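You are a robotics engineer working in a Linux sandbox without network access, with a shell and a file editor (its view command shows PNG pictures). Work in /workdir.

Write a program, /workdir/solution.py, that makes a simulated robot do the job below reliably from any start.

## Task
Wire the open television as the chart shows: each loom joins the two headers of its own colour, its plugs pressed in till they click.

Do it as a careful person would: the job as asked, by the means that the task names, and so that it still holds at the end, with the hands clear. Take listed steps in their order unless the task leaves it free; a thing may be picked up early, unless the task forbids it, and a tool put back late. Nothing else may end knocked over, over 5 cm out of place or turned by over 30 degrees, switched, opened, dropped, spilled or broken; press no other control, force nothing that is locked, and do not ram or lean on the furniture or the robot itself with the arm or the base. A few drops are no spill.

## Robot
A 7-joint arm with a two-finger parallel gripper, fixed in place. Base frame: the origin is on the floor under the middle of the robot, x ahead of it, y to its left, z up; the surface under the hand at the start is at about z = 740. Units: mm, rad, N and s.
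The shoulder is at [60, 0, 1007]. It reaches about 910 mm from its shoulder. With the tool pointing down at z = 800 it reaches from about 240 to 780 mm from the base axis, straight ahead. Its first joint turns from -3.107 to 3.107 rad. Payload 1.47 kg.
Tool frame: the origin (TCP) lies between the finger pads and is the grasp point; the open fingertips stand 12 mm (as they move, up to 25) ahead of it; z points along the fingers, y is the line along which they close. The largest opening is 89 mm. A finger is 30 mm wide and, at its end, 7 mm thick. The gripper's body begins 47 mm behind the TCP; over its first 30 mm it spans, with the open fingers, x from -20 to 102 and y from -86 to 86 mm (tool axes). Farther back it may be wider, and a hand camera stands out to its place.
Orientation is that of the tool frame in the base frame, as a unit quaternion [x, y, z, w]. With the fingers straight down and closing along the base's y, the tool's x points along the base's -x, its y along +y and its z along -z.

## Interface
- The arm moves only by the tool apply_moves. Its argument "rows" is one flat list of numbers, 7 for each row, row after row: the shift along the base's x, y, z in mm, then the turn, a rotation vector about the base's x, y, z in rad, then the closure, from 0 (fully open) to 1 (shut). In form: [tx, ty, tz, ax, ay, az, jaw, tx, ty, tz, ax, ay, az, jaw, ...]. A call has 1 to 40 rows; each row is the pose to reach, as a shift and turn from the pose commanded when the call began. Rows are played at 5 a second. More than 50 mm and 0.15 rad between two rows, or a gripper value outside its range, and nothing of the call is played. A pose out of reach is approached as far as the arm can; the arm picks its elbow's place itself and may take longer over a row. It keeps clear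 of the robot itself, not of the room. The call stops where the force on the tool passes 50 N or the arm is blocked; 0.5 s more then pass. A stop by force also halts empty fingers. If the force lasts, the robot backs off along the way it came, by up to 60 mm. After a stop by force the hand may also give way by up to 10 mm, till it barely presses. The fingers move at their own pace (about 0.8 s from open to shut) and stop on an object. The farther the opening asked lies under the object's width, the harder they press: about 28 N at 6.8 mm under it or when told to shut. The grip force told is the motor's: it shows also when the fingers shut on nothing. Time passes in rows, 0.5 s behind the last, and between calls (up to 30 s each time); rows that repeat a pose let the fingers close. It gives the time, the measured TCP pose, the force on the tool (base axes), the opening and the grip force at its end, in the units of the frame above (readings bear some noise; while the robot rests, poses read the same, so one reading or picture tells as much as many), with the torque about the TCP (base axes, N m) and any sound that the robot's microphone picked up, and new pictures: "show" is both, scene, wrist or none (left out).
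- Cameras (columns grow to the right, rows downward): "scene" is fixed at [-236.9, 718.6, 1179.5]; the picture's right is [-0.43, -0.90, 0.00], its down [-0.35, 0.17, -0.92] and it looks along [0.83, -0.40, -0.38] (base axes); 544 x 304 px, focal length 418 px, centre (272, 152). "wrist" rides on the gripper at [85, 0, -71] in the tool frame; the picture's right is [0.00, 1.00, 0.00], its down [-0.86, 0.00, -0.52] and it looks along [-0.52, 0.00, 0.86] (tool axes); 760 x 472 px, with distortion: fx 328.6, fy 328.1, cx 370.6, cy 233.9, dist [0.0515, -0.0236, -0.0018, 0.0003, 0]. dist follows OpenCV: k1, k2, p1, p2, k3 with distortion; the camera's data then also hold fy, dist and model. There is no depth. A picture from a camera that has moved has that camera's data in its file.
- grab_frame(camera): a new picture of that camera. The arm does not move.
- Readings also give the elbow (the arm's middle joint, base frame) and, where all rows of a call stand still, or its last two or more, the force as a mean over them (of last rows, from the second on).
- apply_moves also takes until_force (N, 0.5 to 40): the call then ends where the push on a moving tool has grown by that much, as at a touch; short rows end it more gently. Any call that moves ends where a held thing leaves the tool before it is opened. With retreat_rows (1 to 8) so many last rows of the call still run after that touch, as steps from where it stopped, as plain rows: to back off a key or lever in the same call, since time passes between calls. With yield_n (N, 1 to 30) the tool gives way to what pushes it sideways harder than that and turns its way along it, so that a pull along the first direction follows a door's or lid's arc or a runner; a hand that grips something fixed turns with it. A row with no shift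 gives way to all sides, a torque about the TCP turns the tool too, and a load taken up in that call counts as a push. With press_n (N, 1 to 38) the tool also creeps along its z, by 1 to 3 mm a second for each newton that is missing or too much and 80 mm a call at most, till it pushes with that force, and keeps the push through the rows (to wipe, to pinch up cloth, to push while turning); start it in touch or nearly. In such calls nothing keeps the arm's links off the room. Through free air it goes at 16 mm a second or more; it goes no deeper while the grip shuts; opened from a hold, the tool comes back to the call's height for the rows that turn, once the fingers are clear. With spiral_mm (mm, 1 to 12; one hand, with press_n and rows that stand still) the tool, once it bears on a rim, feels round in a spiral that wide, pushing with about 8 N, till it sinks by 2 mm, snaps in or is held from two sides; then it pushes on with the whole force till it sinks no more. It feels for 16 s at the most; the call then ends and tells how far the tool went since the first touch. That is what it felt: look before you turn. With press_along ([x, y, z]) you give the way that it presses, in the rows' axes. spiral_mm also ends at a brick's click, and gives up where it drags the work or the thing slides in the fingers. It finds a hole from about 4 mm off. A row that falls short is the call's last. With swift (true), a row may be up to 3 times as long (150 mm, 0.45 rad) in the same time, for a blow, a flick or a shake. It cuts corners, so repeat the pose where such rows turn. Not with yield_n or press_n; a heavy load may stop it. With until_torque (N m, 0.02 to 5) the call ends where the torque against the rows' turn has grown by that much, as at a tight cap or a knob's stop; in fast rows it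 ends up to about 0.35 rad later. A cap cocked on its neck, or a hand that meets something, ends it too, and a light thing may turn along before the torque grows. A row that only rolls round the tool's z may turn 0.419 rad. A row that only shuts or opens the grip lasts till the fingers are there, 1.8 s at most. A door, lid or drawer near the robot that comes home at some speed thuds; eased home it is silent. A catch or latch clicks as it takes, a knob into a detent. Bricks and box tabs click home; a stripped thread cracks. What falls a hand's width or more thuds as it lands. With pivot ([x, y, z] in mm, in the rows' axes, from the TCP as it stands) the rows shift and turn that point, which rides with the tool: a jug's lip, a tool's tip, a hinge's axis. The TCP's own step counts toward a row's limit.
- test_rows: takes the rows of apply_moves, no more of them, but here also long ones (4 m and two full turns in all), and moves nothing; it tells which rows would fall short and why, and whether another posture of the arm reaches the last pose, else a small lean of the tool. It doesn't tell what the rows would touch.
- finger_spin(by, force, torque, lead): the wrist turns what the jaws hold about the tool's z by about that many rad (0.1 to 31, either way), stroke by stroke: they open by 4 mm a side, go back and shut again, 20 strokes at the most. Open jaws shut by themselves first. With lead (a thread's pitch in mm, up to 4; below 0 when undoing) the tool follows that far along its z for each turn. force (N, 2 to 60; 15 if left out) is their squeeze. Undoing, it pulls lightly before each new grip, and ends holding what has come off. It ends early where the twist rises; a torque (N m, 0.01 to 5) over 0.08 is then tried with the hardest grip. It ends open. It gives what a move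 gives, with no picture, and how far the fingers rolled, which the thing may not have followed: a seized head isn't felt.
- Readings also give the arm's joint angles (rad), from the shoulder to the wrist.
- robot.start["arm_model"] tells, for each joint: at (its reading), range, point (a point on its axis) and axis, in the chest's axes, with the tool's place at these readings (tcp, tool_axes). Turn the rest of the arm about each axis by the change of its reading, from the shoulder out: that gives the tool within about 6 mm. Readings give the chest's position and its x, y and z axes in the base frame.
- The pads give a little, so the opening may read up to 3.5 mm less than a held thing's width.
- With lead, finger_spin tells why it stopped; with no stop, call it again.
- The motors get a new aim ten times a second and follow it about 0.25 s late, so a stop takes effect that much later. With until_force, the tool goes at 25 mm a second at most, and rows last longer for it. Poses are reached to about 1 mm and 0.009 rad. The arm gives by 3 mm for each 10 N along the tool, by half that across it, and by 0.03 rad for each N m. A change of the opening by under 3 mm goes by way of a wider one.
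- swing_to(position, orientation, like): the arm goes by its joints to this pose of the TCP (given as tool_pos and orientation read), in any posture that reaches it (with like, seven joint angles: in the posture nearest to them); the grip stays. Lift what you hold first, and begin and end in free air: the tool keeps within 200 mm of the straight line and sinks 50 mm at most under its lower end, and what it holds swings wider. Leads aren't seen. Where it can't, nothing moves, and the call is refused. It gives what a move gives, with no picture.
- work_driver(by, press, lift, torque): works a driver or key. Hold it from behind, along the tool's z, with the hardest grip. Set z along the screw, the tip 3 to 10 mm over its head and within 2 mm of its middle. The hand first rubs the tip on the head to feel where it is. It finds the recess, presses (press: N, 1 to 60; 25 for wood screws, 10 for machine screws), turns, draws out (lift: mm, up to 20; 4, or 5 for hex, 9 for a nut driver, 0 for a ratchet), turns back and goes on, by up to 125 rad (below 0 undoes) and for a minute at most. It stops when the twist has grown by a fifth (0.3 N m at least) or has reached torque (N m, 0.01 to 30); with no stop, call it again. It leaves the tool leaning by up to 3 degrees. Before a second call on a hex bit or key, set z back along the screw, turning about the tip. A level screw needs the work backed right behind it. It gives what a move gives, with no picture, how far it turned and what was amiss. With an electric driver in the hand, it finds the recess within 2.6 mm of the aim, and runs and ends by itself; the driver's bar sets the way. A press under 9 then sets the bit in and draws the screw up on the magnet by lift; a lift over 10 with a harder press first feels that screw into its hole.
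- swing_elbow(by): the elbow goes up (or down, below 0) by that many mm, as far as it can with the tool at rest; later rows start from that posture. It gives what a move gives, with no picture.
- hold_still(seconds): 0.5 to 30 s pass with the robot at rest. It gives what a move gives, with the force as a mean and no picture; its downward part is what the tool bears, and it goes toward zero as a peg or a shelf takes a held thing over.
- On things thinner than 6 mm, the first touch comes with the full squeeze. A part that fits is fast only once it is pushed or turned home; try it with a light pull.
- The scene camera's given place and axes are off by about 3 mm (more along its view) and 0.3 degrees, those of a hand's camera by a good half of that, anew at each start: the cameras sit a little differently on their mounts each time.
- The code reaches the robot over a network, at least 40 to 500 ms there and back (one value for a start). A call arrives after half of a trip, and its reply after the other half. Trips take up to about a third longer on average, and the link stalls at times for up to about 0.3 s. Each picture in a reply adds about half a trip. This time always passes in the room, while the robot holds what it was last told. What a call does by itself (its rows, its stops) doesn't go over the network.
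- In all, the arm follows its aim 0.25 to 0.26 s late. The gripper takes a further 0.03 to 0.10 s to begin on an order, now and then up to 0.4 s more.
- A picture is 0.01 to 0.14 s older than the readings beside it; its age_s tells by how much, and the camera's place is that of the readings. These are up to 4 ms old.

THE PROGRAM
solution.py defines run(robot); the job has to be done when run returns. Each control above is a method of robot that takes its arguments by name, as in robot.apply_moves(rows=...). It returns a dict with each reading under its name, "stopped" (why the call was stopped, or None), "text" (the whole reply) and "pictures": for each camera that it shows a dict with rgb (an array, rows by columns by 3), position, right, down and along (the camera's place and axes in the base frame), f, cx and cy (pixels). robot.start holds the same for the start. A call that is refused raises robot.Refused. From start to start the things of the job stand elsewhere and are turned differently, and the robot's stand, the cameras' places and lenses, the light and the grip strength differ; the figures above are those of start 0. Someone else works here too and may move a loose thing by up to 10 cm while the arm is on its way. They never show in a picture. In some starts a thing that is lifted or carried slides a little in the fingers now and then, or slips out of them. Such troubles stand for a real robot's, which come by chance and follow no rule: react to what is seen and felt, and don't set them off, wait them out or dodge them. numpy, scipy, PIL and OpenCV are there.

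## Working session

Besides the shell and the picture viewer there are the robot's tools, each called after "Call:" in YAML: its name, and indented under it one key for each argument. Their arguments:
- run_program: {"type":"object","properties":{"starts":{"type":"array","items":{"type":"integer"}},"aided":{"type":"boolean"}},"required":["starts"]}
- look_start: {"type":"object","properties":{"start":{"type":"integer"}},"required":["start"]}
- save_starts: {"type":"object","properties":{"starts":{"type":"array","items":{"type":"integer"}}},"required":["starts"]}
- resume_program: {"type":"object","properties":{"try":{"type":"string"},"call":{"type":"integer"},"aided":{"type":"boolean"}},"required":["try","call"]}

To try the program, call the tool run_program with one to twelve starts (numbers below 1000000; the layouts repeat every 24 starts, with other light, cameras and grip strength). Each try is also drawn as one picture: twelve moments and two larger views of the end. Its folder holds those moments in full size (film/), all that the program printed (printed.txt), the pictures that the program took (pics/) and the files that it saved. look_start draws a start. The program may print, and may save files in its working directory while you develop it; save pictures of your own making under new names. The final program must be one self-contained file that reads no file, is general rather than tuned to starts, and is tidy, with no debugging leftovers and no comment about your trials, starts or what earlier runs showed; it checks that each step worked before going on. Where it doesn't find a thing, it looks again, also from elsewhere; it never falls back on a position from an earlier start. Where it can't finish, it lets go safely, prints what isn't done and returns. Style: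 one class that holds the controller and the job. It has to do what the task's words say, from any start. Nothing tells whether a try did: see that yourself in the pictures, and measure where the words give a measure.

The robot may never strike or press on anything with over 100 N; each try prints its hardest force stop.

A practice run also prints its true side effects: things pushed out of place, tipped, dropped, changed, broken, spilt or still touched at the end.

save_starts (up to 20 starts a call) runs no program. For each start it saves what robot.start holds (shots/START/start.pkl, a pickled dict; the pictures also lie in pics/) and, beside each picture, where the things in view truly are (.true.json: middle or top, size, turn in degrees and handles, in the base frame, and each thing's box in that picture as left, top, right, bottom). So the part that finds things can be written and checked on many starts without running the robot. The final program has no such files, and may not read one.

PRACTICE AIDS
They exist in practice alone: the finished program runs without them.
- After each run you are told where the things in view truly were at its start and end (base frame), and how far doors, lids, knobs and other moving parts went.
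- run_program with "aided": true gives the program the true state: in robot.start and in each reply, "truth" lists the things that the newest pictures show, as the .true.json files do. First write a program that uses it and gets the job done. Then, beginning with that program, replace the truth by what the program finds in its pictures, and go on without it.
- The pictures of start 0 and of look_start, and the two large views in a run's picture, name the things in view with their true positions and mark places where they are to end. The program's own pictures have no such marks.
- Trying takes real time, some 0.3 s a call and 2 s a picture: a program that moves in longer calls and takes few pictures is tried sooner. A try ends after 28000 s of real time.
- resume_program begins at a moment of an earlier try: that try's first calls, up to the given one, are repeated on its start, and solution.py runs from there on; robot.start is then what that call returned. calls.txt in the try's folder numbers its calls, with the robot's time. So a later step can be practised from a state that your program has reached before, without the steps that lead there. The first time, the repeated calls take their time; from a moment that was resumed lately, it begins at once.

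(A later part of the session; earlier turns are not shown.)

```bash
cd /workdir && cat src/75_act.py src/80_job.py src/99_run.py
```

```text
    # ----------------------------------------------------------------------------------- handling

    def grip_to(self, opening):
        self.opening = opening
        self.play([self.tool] * 2)

    def holding(self, width):
        return abs(self.reply["opening"] - width - 0.3) < 4

    def within_reach(self, tools):
        """The poses, each leaned about its fingertips or drawn forward as little as reach and room ask."""
        tips = carry(tools, (0, 0, TIP))
        outward = unit(np.cross(tips - self.shoulder, UP))
        ways = grid(np.arange(0, 0.8, 0.04), (0, 0.08, 0.16, 0.3), (0, 15, 40, 80))
        ways = ways[np.argsort(ways @ (1, 1, 0.008))]
        out = []
        for tool, tip, axis in zip(tools, tips, outward):
            trials = pose(rot(np.outer(ways[:, 0], axis) + np.outer(ways[:, 1], (1, 0, 0))),
                          tip - np.outer(ways[:, 2], (0, 1, 0))) @ shifted(tool, -tip)
            good = self.reachable(trials, 2) & (clearance(self.relief, trials, hand_points(0)[-24:]) > 5)
            out.append(trials[good.argmax()])
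        return np.array(out)

    def let_go(self, width):
        """Open the fingers a little and draw them back and up, giving way to a lead that holds on to them."""
        self.grip_to(min(max(width + 7, self.reply["opening"] + 5 * (self.opening == 0)), FULL_OPENING))
        back = self.tool @ pose(place=(0, 0, -25))
        height = back[2, 3] + 55
        for _ in range(5):
            way = self.within_reach(np.array([back, shifted(back, (height - back[2, 3]) * UP)]))
            if self.move(*way, step=12, until_force=TUG):
                break
            lean, heading = lean_and_heading(self.tool)
            pull = self.reply["wrist_force"] @ self.bench[:3, :3] * (1, 1, 0)
            tip = carry(self.tool, TIP * UP)
            caught = bool(self.reply["stopped"]) and tip[2] > SEAT_Z + 15
            back = pose(tool_turn(0.6 * lean, heading + 0.6 * caught * np.sign(self.reply["torque"][2])),
                        tip + (20 * unit(pull) if caught else 10 * UP)) @ pose(place=-TIP * UP)

    def confirm_plug(self, plan):
        """Check from close by that the plug is still there, and bring the pick in line with it."""
        view = self.view()
        views = showing(self.views, plan.plug[:3, 3]) + [view]
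        poses, _ = climb(plan.plug[None], lambda poses: plug_score(views, plan.colour, poses, 0.4, self.ground),
                         self.random, (0.5, 0.4, 0.3, 0.2, 0.15), 80)
        plan.pick = poses[0] @ inverse(plan.plug) @ plan.pick
        return plug_support(view, plan.colour, poses, 0.4)[0] > 0.1

    def take(self, plan):
        """Go down on a plug or its lead and shut the fingers; True if they hold it."""
        self.opening = plan.opening
        before = plan.pick @ pose(place=(0, 0, -STAND_OFF))
        if not (self.travel(self.within_reach(shifted(before, 30 * UP)[None])[0]) and self.move(before, rest=3)
                and (plan.header is None or self.confirm_plug(plan))):
            return False
        self.move(plan.pick @ pose(place=(0, 0, -20)), step=12, rest=2)
        self.move(plan.pick, step=4, rest=1, until_force=TOUCH)
        if apart(self.tool, plan.pick) > 3:
            return False
        self.grip_to(0)
        others = np.vstack(self.obstacles(plan.colour, plan.plug))
        crowded = finger_gap(plan.pick[None], 0, plan.opening - 7, others)[0] < 2
        return self.holding(plan.width) and 0.6 < self.reply["opening"] < plan.width + (1.6 if crowded else 4.3)

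    def carry_through(self, tools, step, **options):
        """Go through the poses with the held thing; False if it is held back or lost."""
        width = self.reply["opening"]
        return self.move(*self.within_reach(tools), step=step, **options) and self.holding(width)

    def transfer(self, plan):
        """Carry the held plug to a place over its goal, in a way that lays its lead out as planned."""
        loom, laying = self.looms[plan.colour], plan.laying
        start, end = self.tool, shifted(plan.goal @ plan.grip, HOVER * UP)
        middle = TIP * UP
        here, there, shares = carry(start, middle), carry(end, middle), np.linspace(0, 1, 25)
        tools = self.blend(start, end, self.turn_between(start, end, self.wrist_now()), shares)
        loom.lead = laying.lead
        if self.seated[plan.colour]:
            loom.ends[1] = plan.plug = plan.goal
            loom.plugs = [plan.goal]
            tools = shifted(tools, swing(loom.ends[0][:3, 3], here, there, shares) - carry(tools, middle))
            excess = self.span(plan, tools) - max(self.leash(plan), self.span(plan, plan.goal @ plan.grip) + 5)
            inward = unit((loom.ends[0] - tools @ pose(place=middle))[:, :3, 3] * (1, 1, 0))
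            tools = shifted(tools, inward * np.maximum(excess, 0)[:, None])
            return self.carry_through(np.array([shifted(start, 10 * UP), *tools]), 10, until_force=TUG)
        loom.ends = loom.plugs = [plan.goal, laying.plug]
        plan.plug = plan.goal
        rise = hanging_arc(plan.links) @ about("z", heading_of(start @ inverse(plan.grip))).T
        rise = here + np.vstack([12 * UP, rise[rise[:, 2] > 20] - rise[0]])
        fall = laying.plug[:3, 3] + hanging_arc(plan.links, laying.pull) @ about("z", heading_of(plan.goal)).T
        fall = np.vstack([there, fall[fall[:, 2] > there[2] + 8]])[::-1]
        height = max(rise[-1, 2] + 70, fall[0, 2] + 55, 0.6 * LENGTH[plan.colour] + 80)
        places = np.linspace((*rise[-1, :2], height), (*fall[0, :2], height), len(shares))
        return (self.carry_through(shifted(start, rise - here), 10, until_force=TUG)
                and self.carry_through(shifted(tools, places - carry(tools, middle)), 22, rest=2, until_force=TUG)
                and self.carry_through(shifted(end, fall - there), 12))

    def press_down(self, force):
        """Press straight down. The arm spreads outward under load, so it is aimed a little inward."""
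        inward = unit((SHOULDER - self.reply["tool_pos"]) * (1, 1, 0))
        self.play([self.tool] * 7, press_n=force, press_along=unit(0.3 * inward - UP).tolist())

    def press_home(self, plan):
        """Slide the held plug over its header and press till it clicks."""
        seat, side, snaps = plan.goal @ plan.grip, self.side_approach(plan), self.heard.count("snap")
        self.move(shifted(seat, side + HOVER * UP), shifted(seat, side + 22 * UP), step=12, rest=2)
        self.move(*shifted(seat, np.array([side, -3 * unit(side), 0 * side]) + 8 * UP), step=4, rest=2,
                  until_force=TOUCH)
        if self.reply["stopped"]:
            self.move(shifted(self.tool, 4 * UP), shifted(seat, (self.tool - seat)[2, 3] * UP + 4 * UP), step=4,
                      rest=2, until_force=2 * TOUCH)
        if self.holding(plan.width) and np.linalg.norm((self.tool - seat)[:2, 3]) < 3:
            self.play([self.tool] * 5, press_n=15, spiral_mm=4, press_along=[0, 0, -1])
            if apart(self.tool, seat) < 5 and "left the tool" not in self.reply["text"]:
                self.press_down(PRESS)
        if self.heard.count("snap") > snaps:
            return True
        self.missed_sides.append(side)
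        self.move(shifted(self.tool, 20 * UP), shifted(seat, (HOVER + 10) * UP), step=10)
        return False

    def set_down(self, plan):
        """Put the held plug down in a clear place, or where it is if its lead holds it back."""
        self.bad_places.append(plan.plug[:3, 3])
        self.plan_rest(plan)
        if self.transfer(plan):
            goal = plan.goal @ plan.grip
        else:
            held = carry(inverse(plan.grip), plug_corners(plan.colour))
            room = clearance(self.relief, self.tool, np.vstack([held, hand_points(plan.width + 7)]))
            goal = shifted(self.tool, (1 - room) * UP)
        if self.holding(plan.width):
            self.move(goal, step=5, until_force=TOUCH)

    def handle(self, plan):
        """Take what the plan says, seat it if it has a header or else set it down, and let go."""
        if not self.take(plan):
            self.missed_picks.append(plan.pick)
        elif plan.header is not None and self.transfer(plan) and self.press_home(plan):
            self.seated[plan.colour][plan.header] = plan.goal
            self.looms[plan.colour].plugs = self.looms[plan.colour].plugs[1:]
            self.missed_picks, self.missed_sides, self.bad_places = [], [], []
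        elif self.holding(plan.width):
            if plan.header is not None:
                self.missed_seats.append(plan.goal)
            self.set_down(plan)
        self.let_go(plan.width)

    def press_on(self, seat):
        """Press on a seated plug with the shut fingertips."""
        self.opening = 0
        tools = seat @ pose(about("z", np.arange(12) * np.pi / 6) @ DOWN, (TIP + 10) * UP)
        hard, soft = self.obstacles(None, seat)
        costs = (self.pick_cost(tools, 0, 0, hard[:0], np.vstack([hard, soft]))
                 + 0.5 * abs(self.turn_between(self.tool, tools, self.wrist_now())))
        tool = tools[costs.argmin()]
        if np.isfinite(costs.min()) and self.travel(shifted(tool, 60 * UP)):
            self.move(shifted(tool, UP), step=5, rest=1, until_force=TOUCH)
            if apart(self.tool, tool) < 8:
                self.press_down(15)
            self.move(shifted(tool, 70 * UP))

    def press_all(self):
        for seat in sorted((seat for colour in WIDTH for seat in self.seated[colour].values()),
                           key=lambda one: np.arctan2(*one[:2, 3])):
            self.press_on(seat)

    # ------------------------------------------------------------------------------------ the job

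    def unfinished(self):
        return [colour for colour in WIDTH if len(self.seated[colour]) < 2]

    def next_loom(self, colours):
        """A loom that is half in goes first; else the one that lies free and will be least in the way."""
        def cost(colour):
            return (20 * self.burden(colour) + min(self.plan_seating(colour).cost, 15) + LENGTH[colour] / 50
                    - 10 * inside(self.looms[colour].lead, PLATE).mean())

        return next((colour for colour in colours if self.seated[colour]), None) or min(colours, key=cost)

    def advance(self, colour):
        """Seat one of a loom's plugs or, where that is too risky, lay the loom out better."""
        for plug, header, way in itertools.product(self.looms[colour].plugs, (0, 1), (0, 1)):
            seat = seat_pose(colour, header, way)
            if apart(plug, seat) < 2.5 and askew(plug, seat) < 0.3:
                self.seated[colour][header] = seat
                self.press_on(seat)
                return
        plan, worth = self.plan_seating(colour), 5.5 + self.daring[colour]
        if plan.risk > worth:
            shifting = self.plan_shifting(colour)
            plan = shifting if plan.risk > max(worth + shifting.risk / 2, 3) else plan
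        if np.isfinite(plan.risk):
            self.handle(plan)
            if plan.header in self.seated[colour]:
                self.daring[colour] = 0
            else:
                self.daring[colour] += 3 if plan.header is None else -2
                self.look(grid(*SET_CORNERS), 240, 2)

    def in_time(self):
        return self.reply["time"] - self.robot.start["time"] < TIME_LIMIT

    def wire(self):
        """Work on the looms till each is home, is lost from sight or has had its tries."""
        tries = Counter()
        while self.in_time():
            waiting = [colour for colour in self.unfinished() if colour in self.looms and tries[colour] < 12]
            if not waiting:
                break
            colour = self.next_loom(waiting)
            tries[colour] += 1
            self.study(colour)
            if colour not in self.looms:
                tries[colour] += 3
                self.search()
            elif self.seated[colour] or self.burden(colour) < min(map(self.burden, waiting)) + 0.7:
                self.advance(colour)
                if colour not in self.unfinished():
                    self.study(colour)
            if "pop" in self.heard:
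                self.heard = ""
                if self.inspect():
                    self.press_all()

    def run(self):
        try:
            for _ in range(3 if self.locate_set() else 0):
                self.search()
                self.wire()
                self.inspect()
                self.press_all()
                if self.inspect() and not self.unfinished() or not self.in_time():
                    break
        except self.robot.Refused as refusal:
            print("A move was refused:", refusal)
            self.let_go(self.reply["opening"])
        for colour in self.unfinished():
            print(f"Not done: {2 - len(self.seated[colour])} of the {colour} loom's plugs not seated.")

def run(robot):
    TelevisionWirer(robot).run()
```

```bash
cd /workdir && cat src/60_ctrl.py src/65_know.py
```

```text
# ----------------------------------------------------------------------------------------- the job

class TelevisionWirer:
    """Drives the arm and its hand camera, and wires the set loom by loom."""

    def __init__(self, robot):
        self.robot = robot
        self.reply = robot.start
        self.opening = FULL_OPENING
        self.random = np.random.default_rng(0)
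        self.bench = pose(place=(0, 0, TABLE_Z))
        self.mount = make_view(robot.start["pictures"]["wrist"], self.tool_in_base).camera
        self.furnish(pose(), pose(), 30)
        self.balance, self.pattern = np.ones(3), None
        self.heard, self.views = "", []
        self.missed_picks, self.missed_seats, self.missed_sides, self.bad_places = [], [], [], []
        self.looms, self.seated, self.daring = {}, {colour: {} for colour in WIDTH}, Counter()

    # ------------------------------------------------------------------------------------ moving

    @property
    def tool_in_base(self):
        return pose(Rotation.from_quat(self.reply["orientation"]).as_matrix(), self.reply["tool_pos"])

    @property
    def tool(self):
        return inverse(self.bench) @ self.tool_in_base

    @property
    def shoulder(self):
        return carry(inverse(self.bench), SHOULDER)

    def reachable(self, tools, slack=0.0):
        span, _ = arm_posture(tools, self.shoulder)
        ends = carry(self.bench @ tools, [(0, 0, TIP), (110, 0, -80)])
        return (span < REACH - slack) & (span > 230) & (np.linalg.norm(ends[..., :2], axis=-1).min(-1) > 230)

    def wrist_now(self):
        """The last joint's angle as arm_posture tells it, on the side of its stop where it truly is."""
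        joint = self.reply["joint angles"][6]
        return joint + wrap(arm_posture(self.tool, self.shoulder)[1] - joint)

    def turn_between(self, start, goal, wrist):
        """The turn about the vertical from pose to pose that keeps the last joint off its stop."""
        before, after = (arm_posture(tool, self.shoulder)[1] for tool in (start, goal))
        roll = np.where(abs(wrap(after - before)) < 0.12, wrap(after - before), after - wrist)
        return wrap(lean_and_heading(goal)[1] - lean_and_heading(start)[1] + roll) - roll

    def note(self, reply):
        self.reply = reply
        self.heard += str(reply.get("heard") or "")

    def play(self, tools, show="none", **options):
        """Go through the poses, a row for each; False if the arm stopped on the way."""
        for first in range(0, len(tools), 40):
            now, aims = self.tool_in_base, self.bench @ np.asarray(tools[first:first + 40])
            rows = np.column_stack([aims[:, :3, 3] - now[:3, 3], rotvec(aims[:, :3, :3] @ now[:3, :3].T),
                                    np.full(len(aims), 1 - self.opening / FULL_OPENING)])
            self.note(self.robot.apply_moves(rows=rows.ravel().tolist(),
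                                             show=show if first + 40 >= len(tools) else "none", **options))
            if self.reply["stopped"] or "out of reach" in self.reply["text"]:
                return False
        return True

    def blend(self, start, goal, turn, shares):
        """Poses between two poses, with the given turn about the vertical in all."""
        (lean, heading), (last_lean, _) = lean_and_heading(start), lean_and_heading(goal)
        return pose(tool_turn(lean + np.outer(shares, last_lean - lean), heading + shares * turn),
                    start[:3, 3] + np.outer(shares, goal[:3, 3] - start[:3, 3]))

    def paced(self, path, step, angle):
        """Rows along a path that begins at the tool, none longer than the step or the angle."""
        turns = rotvec(path[1:, :3, :3] @ np.swapaxes(path[:-1, :3, :3], 1, 2))
        shifts = np.diff(path[:, :3, 3], axis=0)
        spent = np.cumsum(np.r_[0, np.maximum(np.linalg.norm(shifts, axis=1) / step,
                                              np.linalg.norm(turns, axis=1) / angle) + 1e-6])
        marks = np.interp(np.linspace(0, spent[-1], int(spent[-1]) + 2)[1:], spent, np.arange(len(path)))
        index = np.minimum(marks.astype(int), len(path) - 2)
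        share = (marks - index)[:, None]
        return pose(rot(turns[index] * share) @ path[index, :3, :3], path[index, :3, 3] + shifts[index] * share)

    def move(self, *goals, step=25.0, rest=0, **options):
        """Go straight through nearby poses, and stay for some rows at the last."""
        rows = list(self.paced(np.array([self.tool, *goals]), step, 0.12))
        return self.play(rows + rows[-1:] * rest, **options)

    def free_path(self, start, goal, turn):
        """A path between two poses in free air, bowed as far as the chart and the reach ask."""
        shares = np.linspace(0, 1, 41)
        straight = self.blend(start, goal, turn, shares)
        bow = np.minimum(np.minimum(shares, 1 - shares) * 5, 1)[:, None]
        inward = unit((self.shoulder - straight[20, :3, 3]) * (1, 1, 0))
        bows = grid((0, 20, 50, 100, -50, -100), (0, -30, -80), (0, 30, 80))
        bows = np.outer(bows[:, 0], inward) + bows * (0, 1, 1)
        paths = shifted(straight, bows[:, None] * bow)
        room = clearance(self.relief, paths, hand_points(self.reply["opening"]))
        wanted = min(room[0, 0], room[0, -1], 30) - 2
        faults = 10 * (room < wanted).sum(1) + (~self.reachable(paths, -3)).sum(1)
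        return paths[np.argmin(faults + np.linalg.norm(bows, axis=1) / 300)]

    def travel(self, goal, show="none"):
        """Take the empty hand through free air to a pose."""
        for _ in range(3):
            if abs(self.reply["joint angles"][6] - self.wrist_now()) > 0.25:
                self.raise_elbow()
            path = self.free_path(self.tool, goal, self.turn_between(self.tool, goal, self.wrist_now()))
            rows = list(self.paced(path, 60, 0.28))
            if self.play(rows + rows[-1:] * (1 if show == "none" else 4), show, swift=True):
                return True
            self.raise_elbow()
        return False

    def raise_elbow(self):
        """Bring an elbow that has wandered sideways back over the arm, with the tool at rest."""
        joints = self.reply["joint angles"]
        flange = carry(self.tool_in_base, (0, 0, -HAND_LENGTH)) - SHOULDER
        like = (np.arctan2(flange[1], flange[0]), joints[1], 0, joints[3], 0, joints[5], self.wrist_now())
        try:
            self.note(self.robot.swing_to(position=list(self.reply["tool_pos"]), like=[float(q) for q in like],
                                          orientation=list(self.reply["orientation"])))
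        except self.robot.Refused:
            pass

    # ----------------------------------------------------------------------------------- looking

    def view(self):
        """The hand camera's picture from the pose that the tool has now."""
        pictures = self.reply.get("pictures") or {}
        if "wrist" not in pictures:
            pictures = self.robot.grab_frame(camera="wrist")["pictures"]
        view = make_view(pictures["wrist"], self.bench)
        view.tool, view.camera = self.tool_in_base, self.mount
        for half, inner, outer, back, front in finger_sections(self.reply["opening"]):
            for side in (1, -1):
                box = grid((-half - 1, half + 1), (side * (inner - 0.3), side * (outer + 1)), (back, front + 1))
                cv2.fillConvexPoly(view.seen, cv2.convexHull(np.rint(project(view, box)).astype(np.int32)), 0)
        self.register(view)
        return view

    def register(self, view):
        view.camera = inverse(self.bench) @ view.tool @ self.mount
        develop(view, self.balance, self.table)

    def viewpoint(self, points, distance, others, wrist=None):
        """A nearby tool pose that shows the points, from another side than the other views do."""
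        count, target = 2500, (points.min(0) + points.max(0)) / 2
        draw = self.random.uniform
        lean = self.random.normal(0, 0.22, (count, 3)) * (1, 1, 0)
        turn = tool_turn(lean, draw(-np.pi, np.pi, count))
        sight = unit(np.column_stack([draw(-0.6, 0.6, count), draw(-0.5, 0.05, count), np.ones(count)]))
        local = carry(self.mount, sight * distance * draw(0.9, 1.25, (count, 1)))
        tools = pose(turn, target - np.einsum("nij,nj->ni", turn, local))
        hand = hand_points(FULL_OPENING)
        _, joint = arm_posture(tools, self.shoulder)
        good = (self.reachable(tools, 8) & (abs(joint) < 2.8) & (clearance(self.relief, tools, hand) > 45)
                & (carry(tools, hand)[..., 2].min(1) > 65))
        cameras = tools @ self.mount
        local = carry(inverse(cameras), points)
        across, down = local[..., 0] / local[..., 2], local[..., 1] / local[..., 2]
        shown = (abs(across) < 1.02) & (down > -0.64) & (down < np.where(abs(across) < 0.33, 0.6, 0.14))
        offset = cameras[:, :3, 3] - target
        side = unit(offset)
        cost = (30 * (1 - shown.mean(1)) + 12 * abs(np.arccos(side[:, 2]) - 0.47)
                + 4 * np.linalg.norm(offset, axis=1) / distance + 1.5 * np.linalg.norm(lean, axis=1)
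                + abs(joint - (self.wrist_now() if wrist is None else wrist))
                + np.linalg.norm(tools[:, :3, 3] - self.tool[:3, 3], axis=1) / 250)
        for view in others:
            cost += 14 * np.maximum(0.78 - np.arccos(np.clip(side @ unit(view.camera[:3, 3] - target), -1, 1)), 0)
        return tools[good][cost[good].argmin()] if good.any() else None

    def look(self, points, distance, count, others=(), wrist=None):
        """Take more views of the points, each from its own side."""
        views = list(others)
        self.opening = FULL_OPENING
        for attempt in range(count + 3):
            goal = self.viewpoint(np.atleast_2d(points), distance, views[-3:], wrist)
            if goal is None:
                distance *= 1.3
            elif self.travel(goal, "wrist"):
                views.append(self.view())
            if len(views) == len(others) + count:
                break
        if self.pattern is not None and len(views) > 1:
            self.follow_set(views)
        return views

    # ------------------------------------------------------------------------- finding the set

    def furnish(self, mat, table, margin=12):
        """Adopt these poses of the mat and the table."""
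        relief = fixed_relief(mat, table, margin)
        self.mat, self.table = mat, table
        self.relief, self.ground = cv2.dilate(relief, np.ones((3, 3))), cv2.erode(relief, np.ones((5, 5)))

    def locate_set(self):
        """Find the television, and the table under it."""
        floor = pose(place=(0, 0, TABLE_Z))
        for _ in range(6):
            views = [make_view(picture, floor) for picture in self.reply["pictures"].values()]
            score, frame = find_set(views, (200, 0), 700, 6, np.radians(np.arange(0, 360, 5)))
            if score > 0.35:
                self.bench = floor @ frame
                views = self.look(grid(*SET_CORNERS), 260, 1)
                for wrist in np.sign(self.wrist_now()) * np.array([1.3, 0, -1.3]):
                    views = self.look(grid(*SET_CORNERS), 240, 1, views, wrist)
                if len(views) > 2 and self.fit_set(views):
                    for end in (1, -1):
                        views = self.look(grid((220 * end, 500 * end), (-230, 0, 260), (0,)), 320, 1, views)
                    self.furnish(pose(), find_table(views))
                    places = level_patch(*PATTERN_PATCH)
                    flat = height_at(cv2.dilate(self.ground, np.ones((15, 15))), places) == BOARD_Z
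                    self.pattern = board_pattern(views, pose())[0] * flat
                    return True
            self.move(self.tool @ pose(about("z", -0.8 * np.sign(self.wrist_now())), (0, 0, -20)), show="both")
        return False

    def fit_set(self, views):
        """Fit the bench frame and the hand camera's mount to the headers; False if they don't fit."""
        bench = self.bench @ find_set(views, (0, 0), 60, 2, np.radians(np.arange(-5, 5.1, 1)))[1]
        mount = self.mount
        headers = [(colour, np.array(place)) for colour in HEADERS for place in HEADERS[colour]]

        def adopt(x):
            self.bench = bench @ pose(about("z", x[3] / 100), x[:3])
            self.mount = mount @ pose(rot(x[7:] / 300), x[4:7])
            for view in views:
                view.camera = inverse(self.bench) @ view.tool @ self.mount

        def misfit(x):
            adopt(x)
            return np.r_[np.concatenate([project(view, place) - pixel for view, place, pixel in marks]),
                         0.3 * x[2], 0.2 * x[4:]]

        x = np.zeros(10)
        for span, step in ((8, 0.4), (2, 0.2), (1, 0.1)):
            adopt(x)
            marks = []
            for view, (colour, place) in itertools.product(views, headers):
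                score = rim_match(view, colour, place, span, step)
                if score is not None and score.max() > 0.25:
                    marks.append((view, np.r_[place, RIM_Z], project(view, np.r_[place + peak(score, step), RIM_Z])))
            if len(marks) < 16:
                break
            x = least_squares(misfit, x, loss="soft_l1", f_scale=0.3).x
        if len(marks) >= 16 and np.median(abs(misfit(x))) < 0.6:
            self.balance = MAT_COLOUR / mat_colour(views)
            return True
        adopt(np.zeros(10))
        return False

    def follow_set(self, views):
        """Keep the bench frame on the television, which stands loose, if the views show enough of it."""
        if board_pattern(views, pose())[1][self.pattern != 0].mean() < 0.35:
            return
        frame, match = match_pattern(self.pattern, views, pose())
        if match < 0.35:
            rough = find_set(views, (0, 0), 140, 2, np.radians(np.arange(-40, 41, 2)))[1]
            frame, match = match_pattern(self.pattern, views, rough)
        if match >= 0.35 and abs(carry(frame - pose(), grid(*SET_CORNERS))).max() > 0.6:
            self.bench = self.bench @ frame
            self.furnish(inverse(frame) @ self.mat, inverse(frame) @ self.table)
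            for view in views:
                self.register(view)

    # ------------------------------------------------------------------------- knowing the looms

    def loom_points(self, colour):
        loom = self.looms[colour]
        return np.vstack([loom.lead] + [plug_points(colour, plug) for plug in loom.ends])

    def find(self, colour, views, points=None, margin=90):
        """A loom as the views show it, sought round the points or else round where it was."""
        points = self.loom_points(colour) if points is None else points
        box = np.column_stack([points.min(0) - margin, points.max(0) + margin]).ravel()[:4]
        return find_loom(views, colour, box, list(self.seated[colour].values()), self.ground, self.random)

    def search(self):
        """Look over the table, part by part, till the places of all looms are known."""
        def trust(loom):
            return loom.score + loom.likely if loom else 0.8

        for zone in ZONES:
            wanted = [colour for colour in WIDTH if not self.seated[colour] and trust(self.looms.get(colour)) < 2.2]
            if not wanted:
                break
            points = grid(zone[:2], np.linspace(*zone[2:], 3), (10,))
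            views = self.look(points, min(0.62 * np.linalg.norm(np.ptp(points, axis=0)), 300), 3)
            for colour in wanted:
                loom = self.find(colour, views, points, 45)
                if trust(loom) > trust(self.looms.get(colour)):
                    self.looms[colour] = loom

    def study(self, colour):
        """Look closely at a loom and its neighbours; it is forgotten if it isn't seen near where it was."""
        views, points = [], self.loom_points(colour)
        for count in (3, 2, 3)[:2 + (colour in self.unfinished())]:
            distance = np.clip(0.75 * np.linalg.norm(np.ptp(points, axis=0)) + 70, 160 if views else 190, 300)
            views = self.views = self.look(points, distance, count, views)[-5:]
            loom = self.find(colour, views)
            if loom is None or loom.sure and (len(views) > 3 or not loom.unclear):
                break
            if loom.sure:
                points = np.vstack([plug_points(colour, plug) for plug in loom.unclear])
            else:
                points = np.vstack([self.loom_points(colour), loom.lead[well_seen(loom.support)]]
                                   + [plug_points(colour, plug) for plug in loom.plugs])
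        self.looms[colour] = loom or self.looms[colour]
        points = self.loom_points(colour)
        for other in set(WIDTH) - {colour}:
            near = other in self.looms and cKDTree(points).query(self.loom_points(other))[0].min() < 45
            if near or not self.seated[other]:
                seen = self.find(other, views) if near else self.find(other, views, points, 50)
                if seen and seen.sure and seen.score > (min(self.looms[other].score, 1.3) if near else 1.3):
                    self.looms[other] = seen
        if not self.seated[colour] and not (loom and loom.likely):
            del self.looms[colour]

    def obstacles(self, own, held=None):
        """Points on all plugs but the held one and on the stiff roots of seated leads; points on other looms' leads."""
        hard, soft = [np.empty((0, 3))], [np.empty((0, 3))]
        for colour, loom in self.looms.items():
            seats = list(self.seated[colour].values())
            hard += [plug_points(colour, plug) for plug in loom.plugs + seats if plug is not held]
            hard += [root - LEAD_RADIUS * UP for root in (loom.lead[:5], loom.lead[-5:])[:len(seats)]]
            soft += [loom.lead] * (colour != own)
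        return np.vstack(hard), np.vstack(soft)

    def burden(self, colour):
        """How many other loose looms lie across a loom or over its headers."""
        def spine(loom):
            return np.vstack([loom.lead, (loom.lead[1:] + loom.lead[:-1]) / 2]
                             + [carry(plug, grid(np.arange(-6, 7, 2), (0, 3), (3,))) for plug in loom.ends])

        points = np.vstack([spine(self.looms[colour])]
                           + [level_patch((*place, BOARD_Z), 16, 8, 2).reshape(-1, 3) for place in HEADERS[colour]])
        count = 0
        for other in set(self.looms) & set(self.unfinished()) - {colour}:
            above = spine(self.looms[other])[:, None] - points
            count += (ramp(np.linalg.norm(above[..., :2], axis=2), 2.5, 1.2) * ramp(above[..., 2], 0, 2.5)).max()
        return count

    def seat_signs(self, views, colour, seat):
        """How well the views show a plug in its seat, and how well they show that header's empty rim."""
        views = showing(views, seat[:3, 3])
        rims = [rim_match(view, colour, seat[:2, 3], 1, 0.2) for view in views]
        return (np.mean([plug_support(view, colour, seat[None], 0.6)[0] for view in views] or [0]),
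                np.mean([rim for rim in rims if rim is not None] or [0], 0).max())

    def has_left(self, colour, seat):
        """Look closely at a header: True if it is empty or its plug lies loose by it."""
        views = self.look(carry(seat, grid(*[(-10, 10)] * 3)), 170, 3)
        there, empty = self.seat_signs(views, colour, seat)
        plug = fit_plug(views, colour, any_turn(seat[:3, 3] + 4 * UP, self.random), self.ground, self.random)
        return empty > 0.47 or plug.score > max(there + 0.35, 0.55) and apart(plug.pose, seat) > 4

    def inspect(self):
        """Make sure that the plugs that clicked are still in their headers; False if one has come out."""
        views = self.look(grid(*SET_CORNERS), 240, 3)
        seats = [(colour, header, seat) for colour in WIDTH for header, seat in self.seated[colour].items()]
        signs = [self.seat_signs(views, colour, seat) for colour, _, seat in seats]
        gone = [(colour, header) for (colour, header, seat), (there, empty) in zip(seats, signs)
                if (there < 0.22 or empty > 0.42) and self.has_left(colour, seat)]
        for colour, header in gone:
            del self.seated[colour][header]
        return not gone
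```

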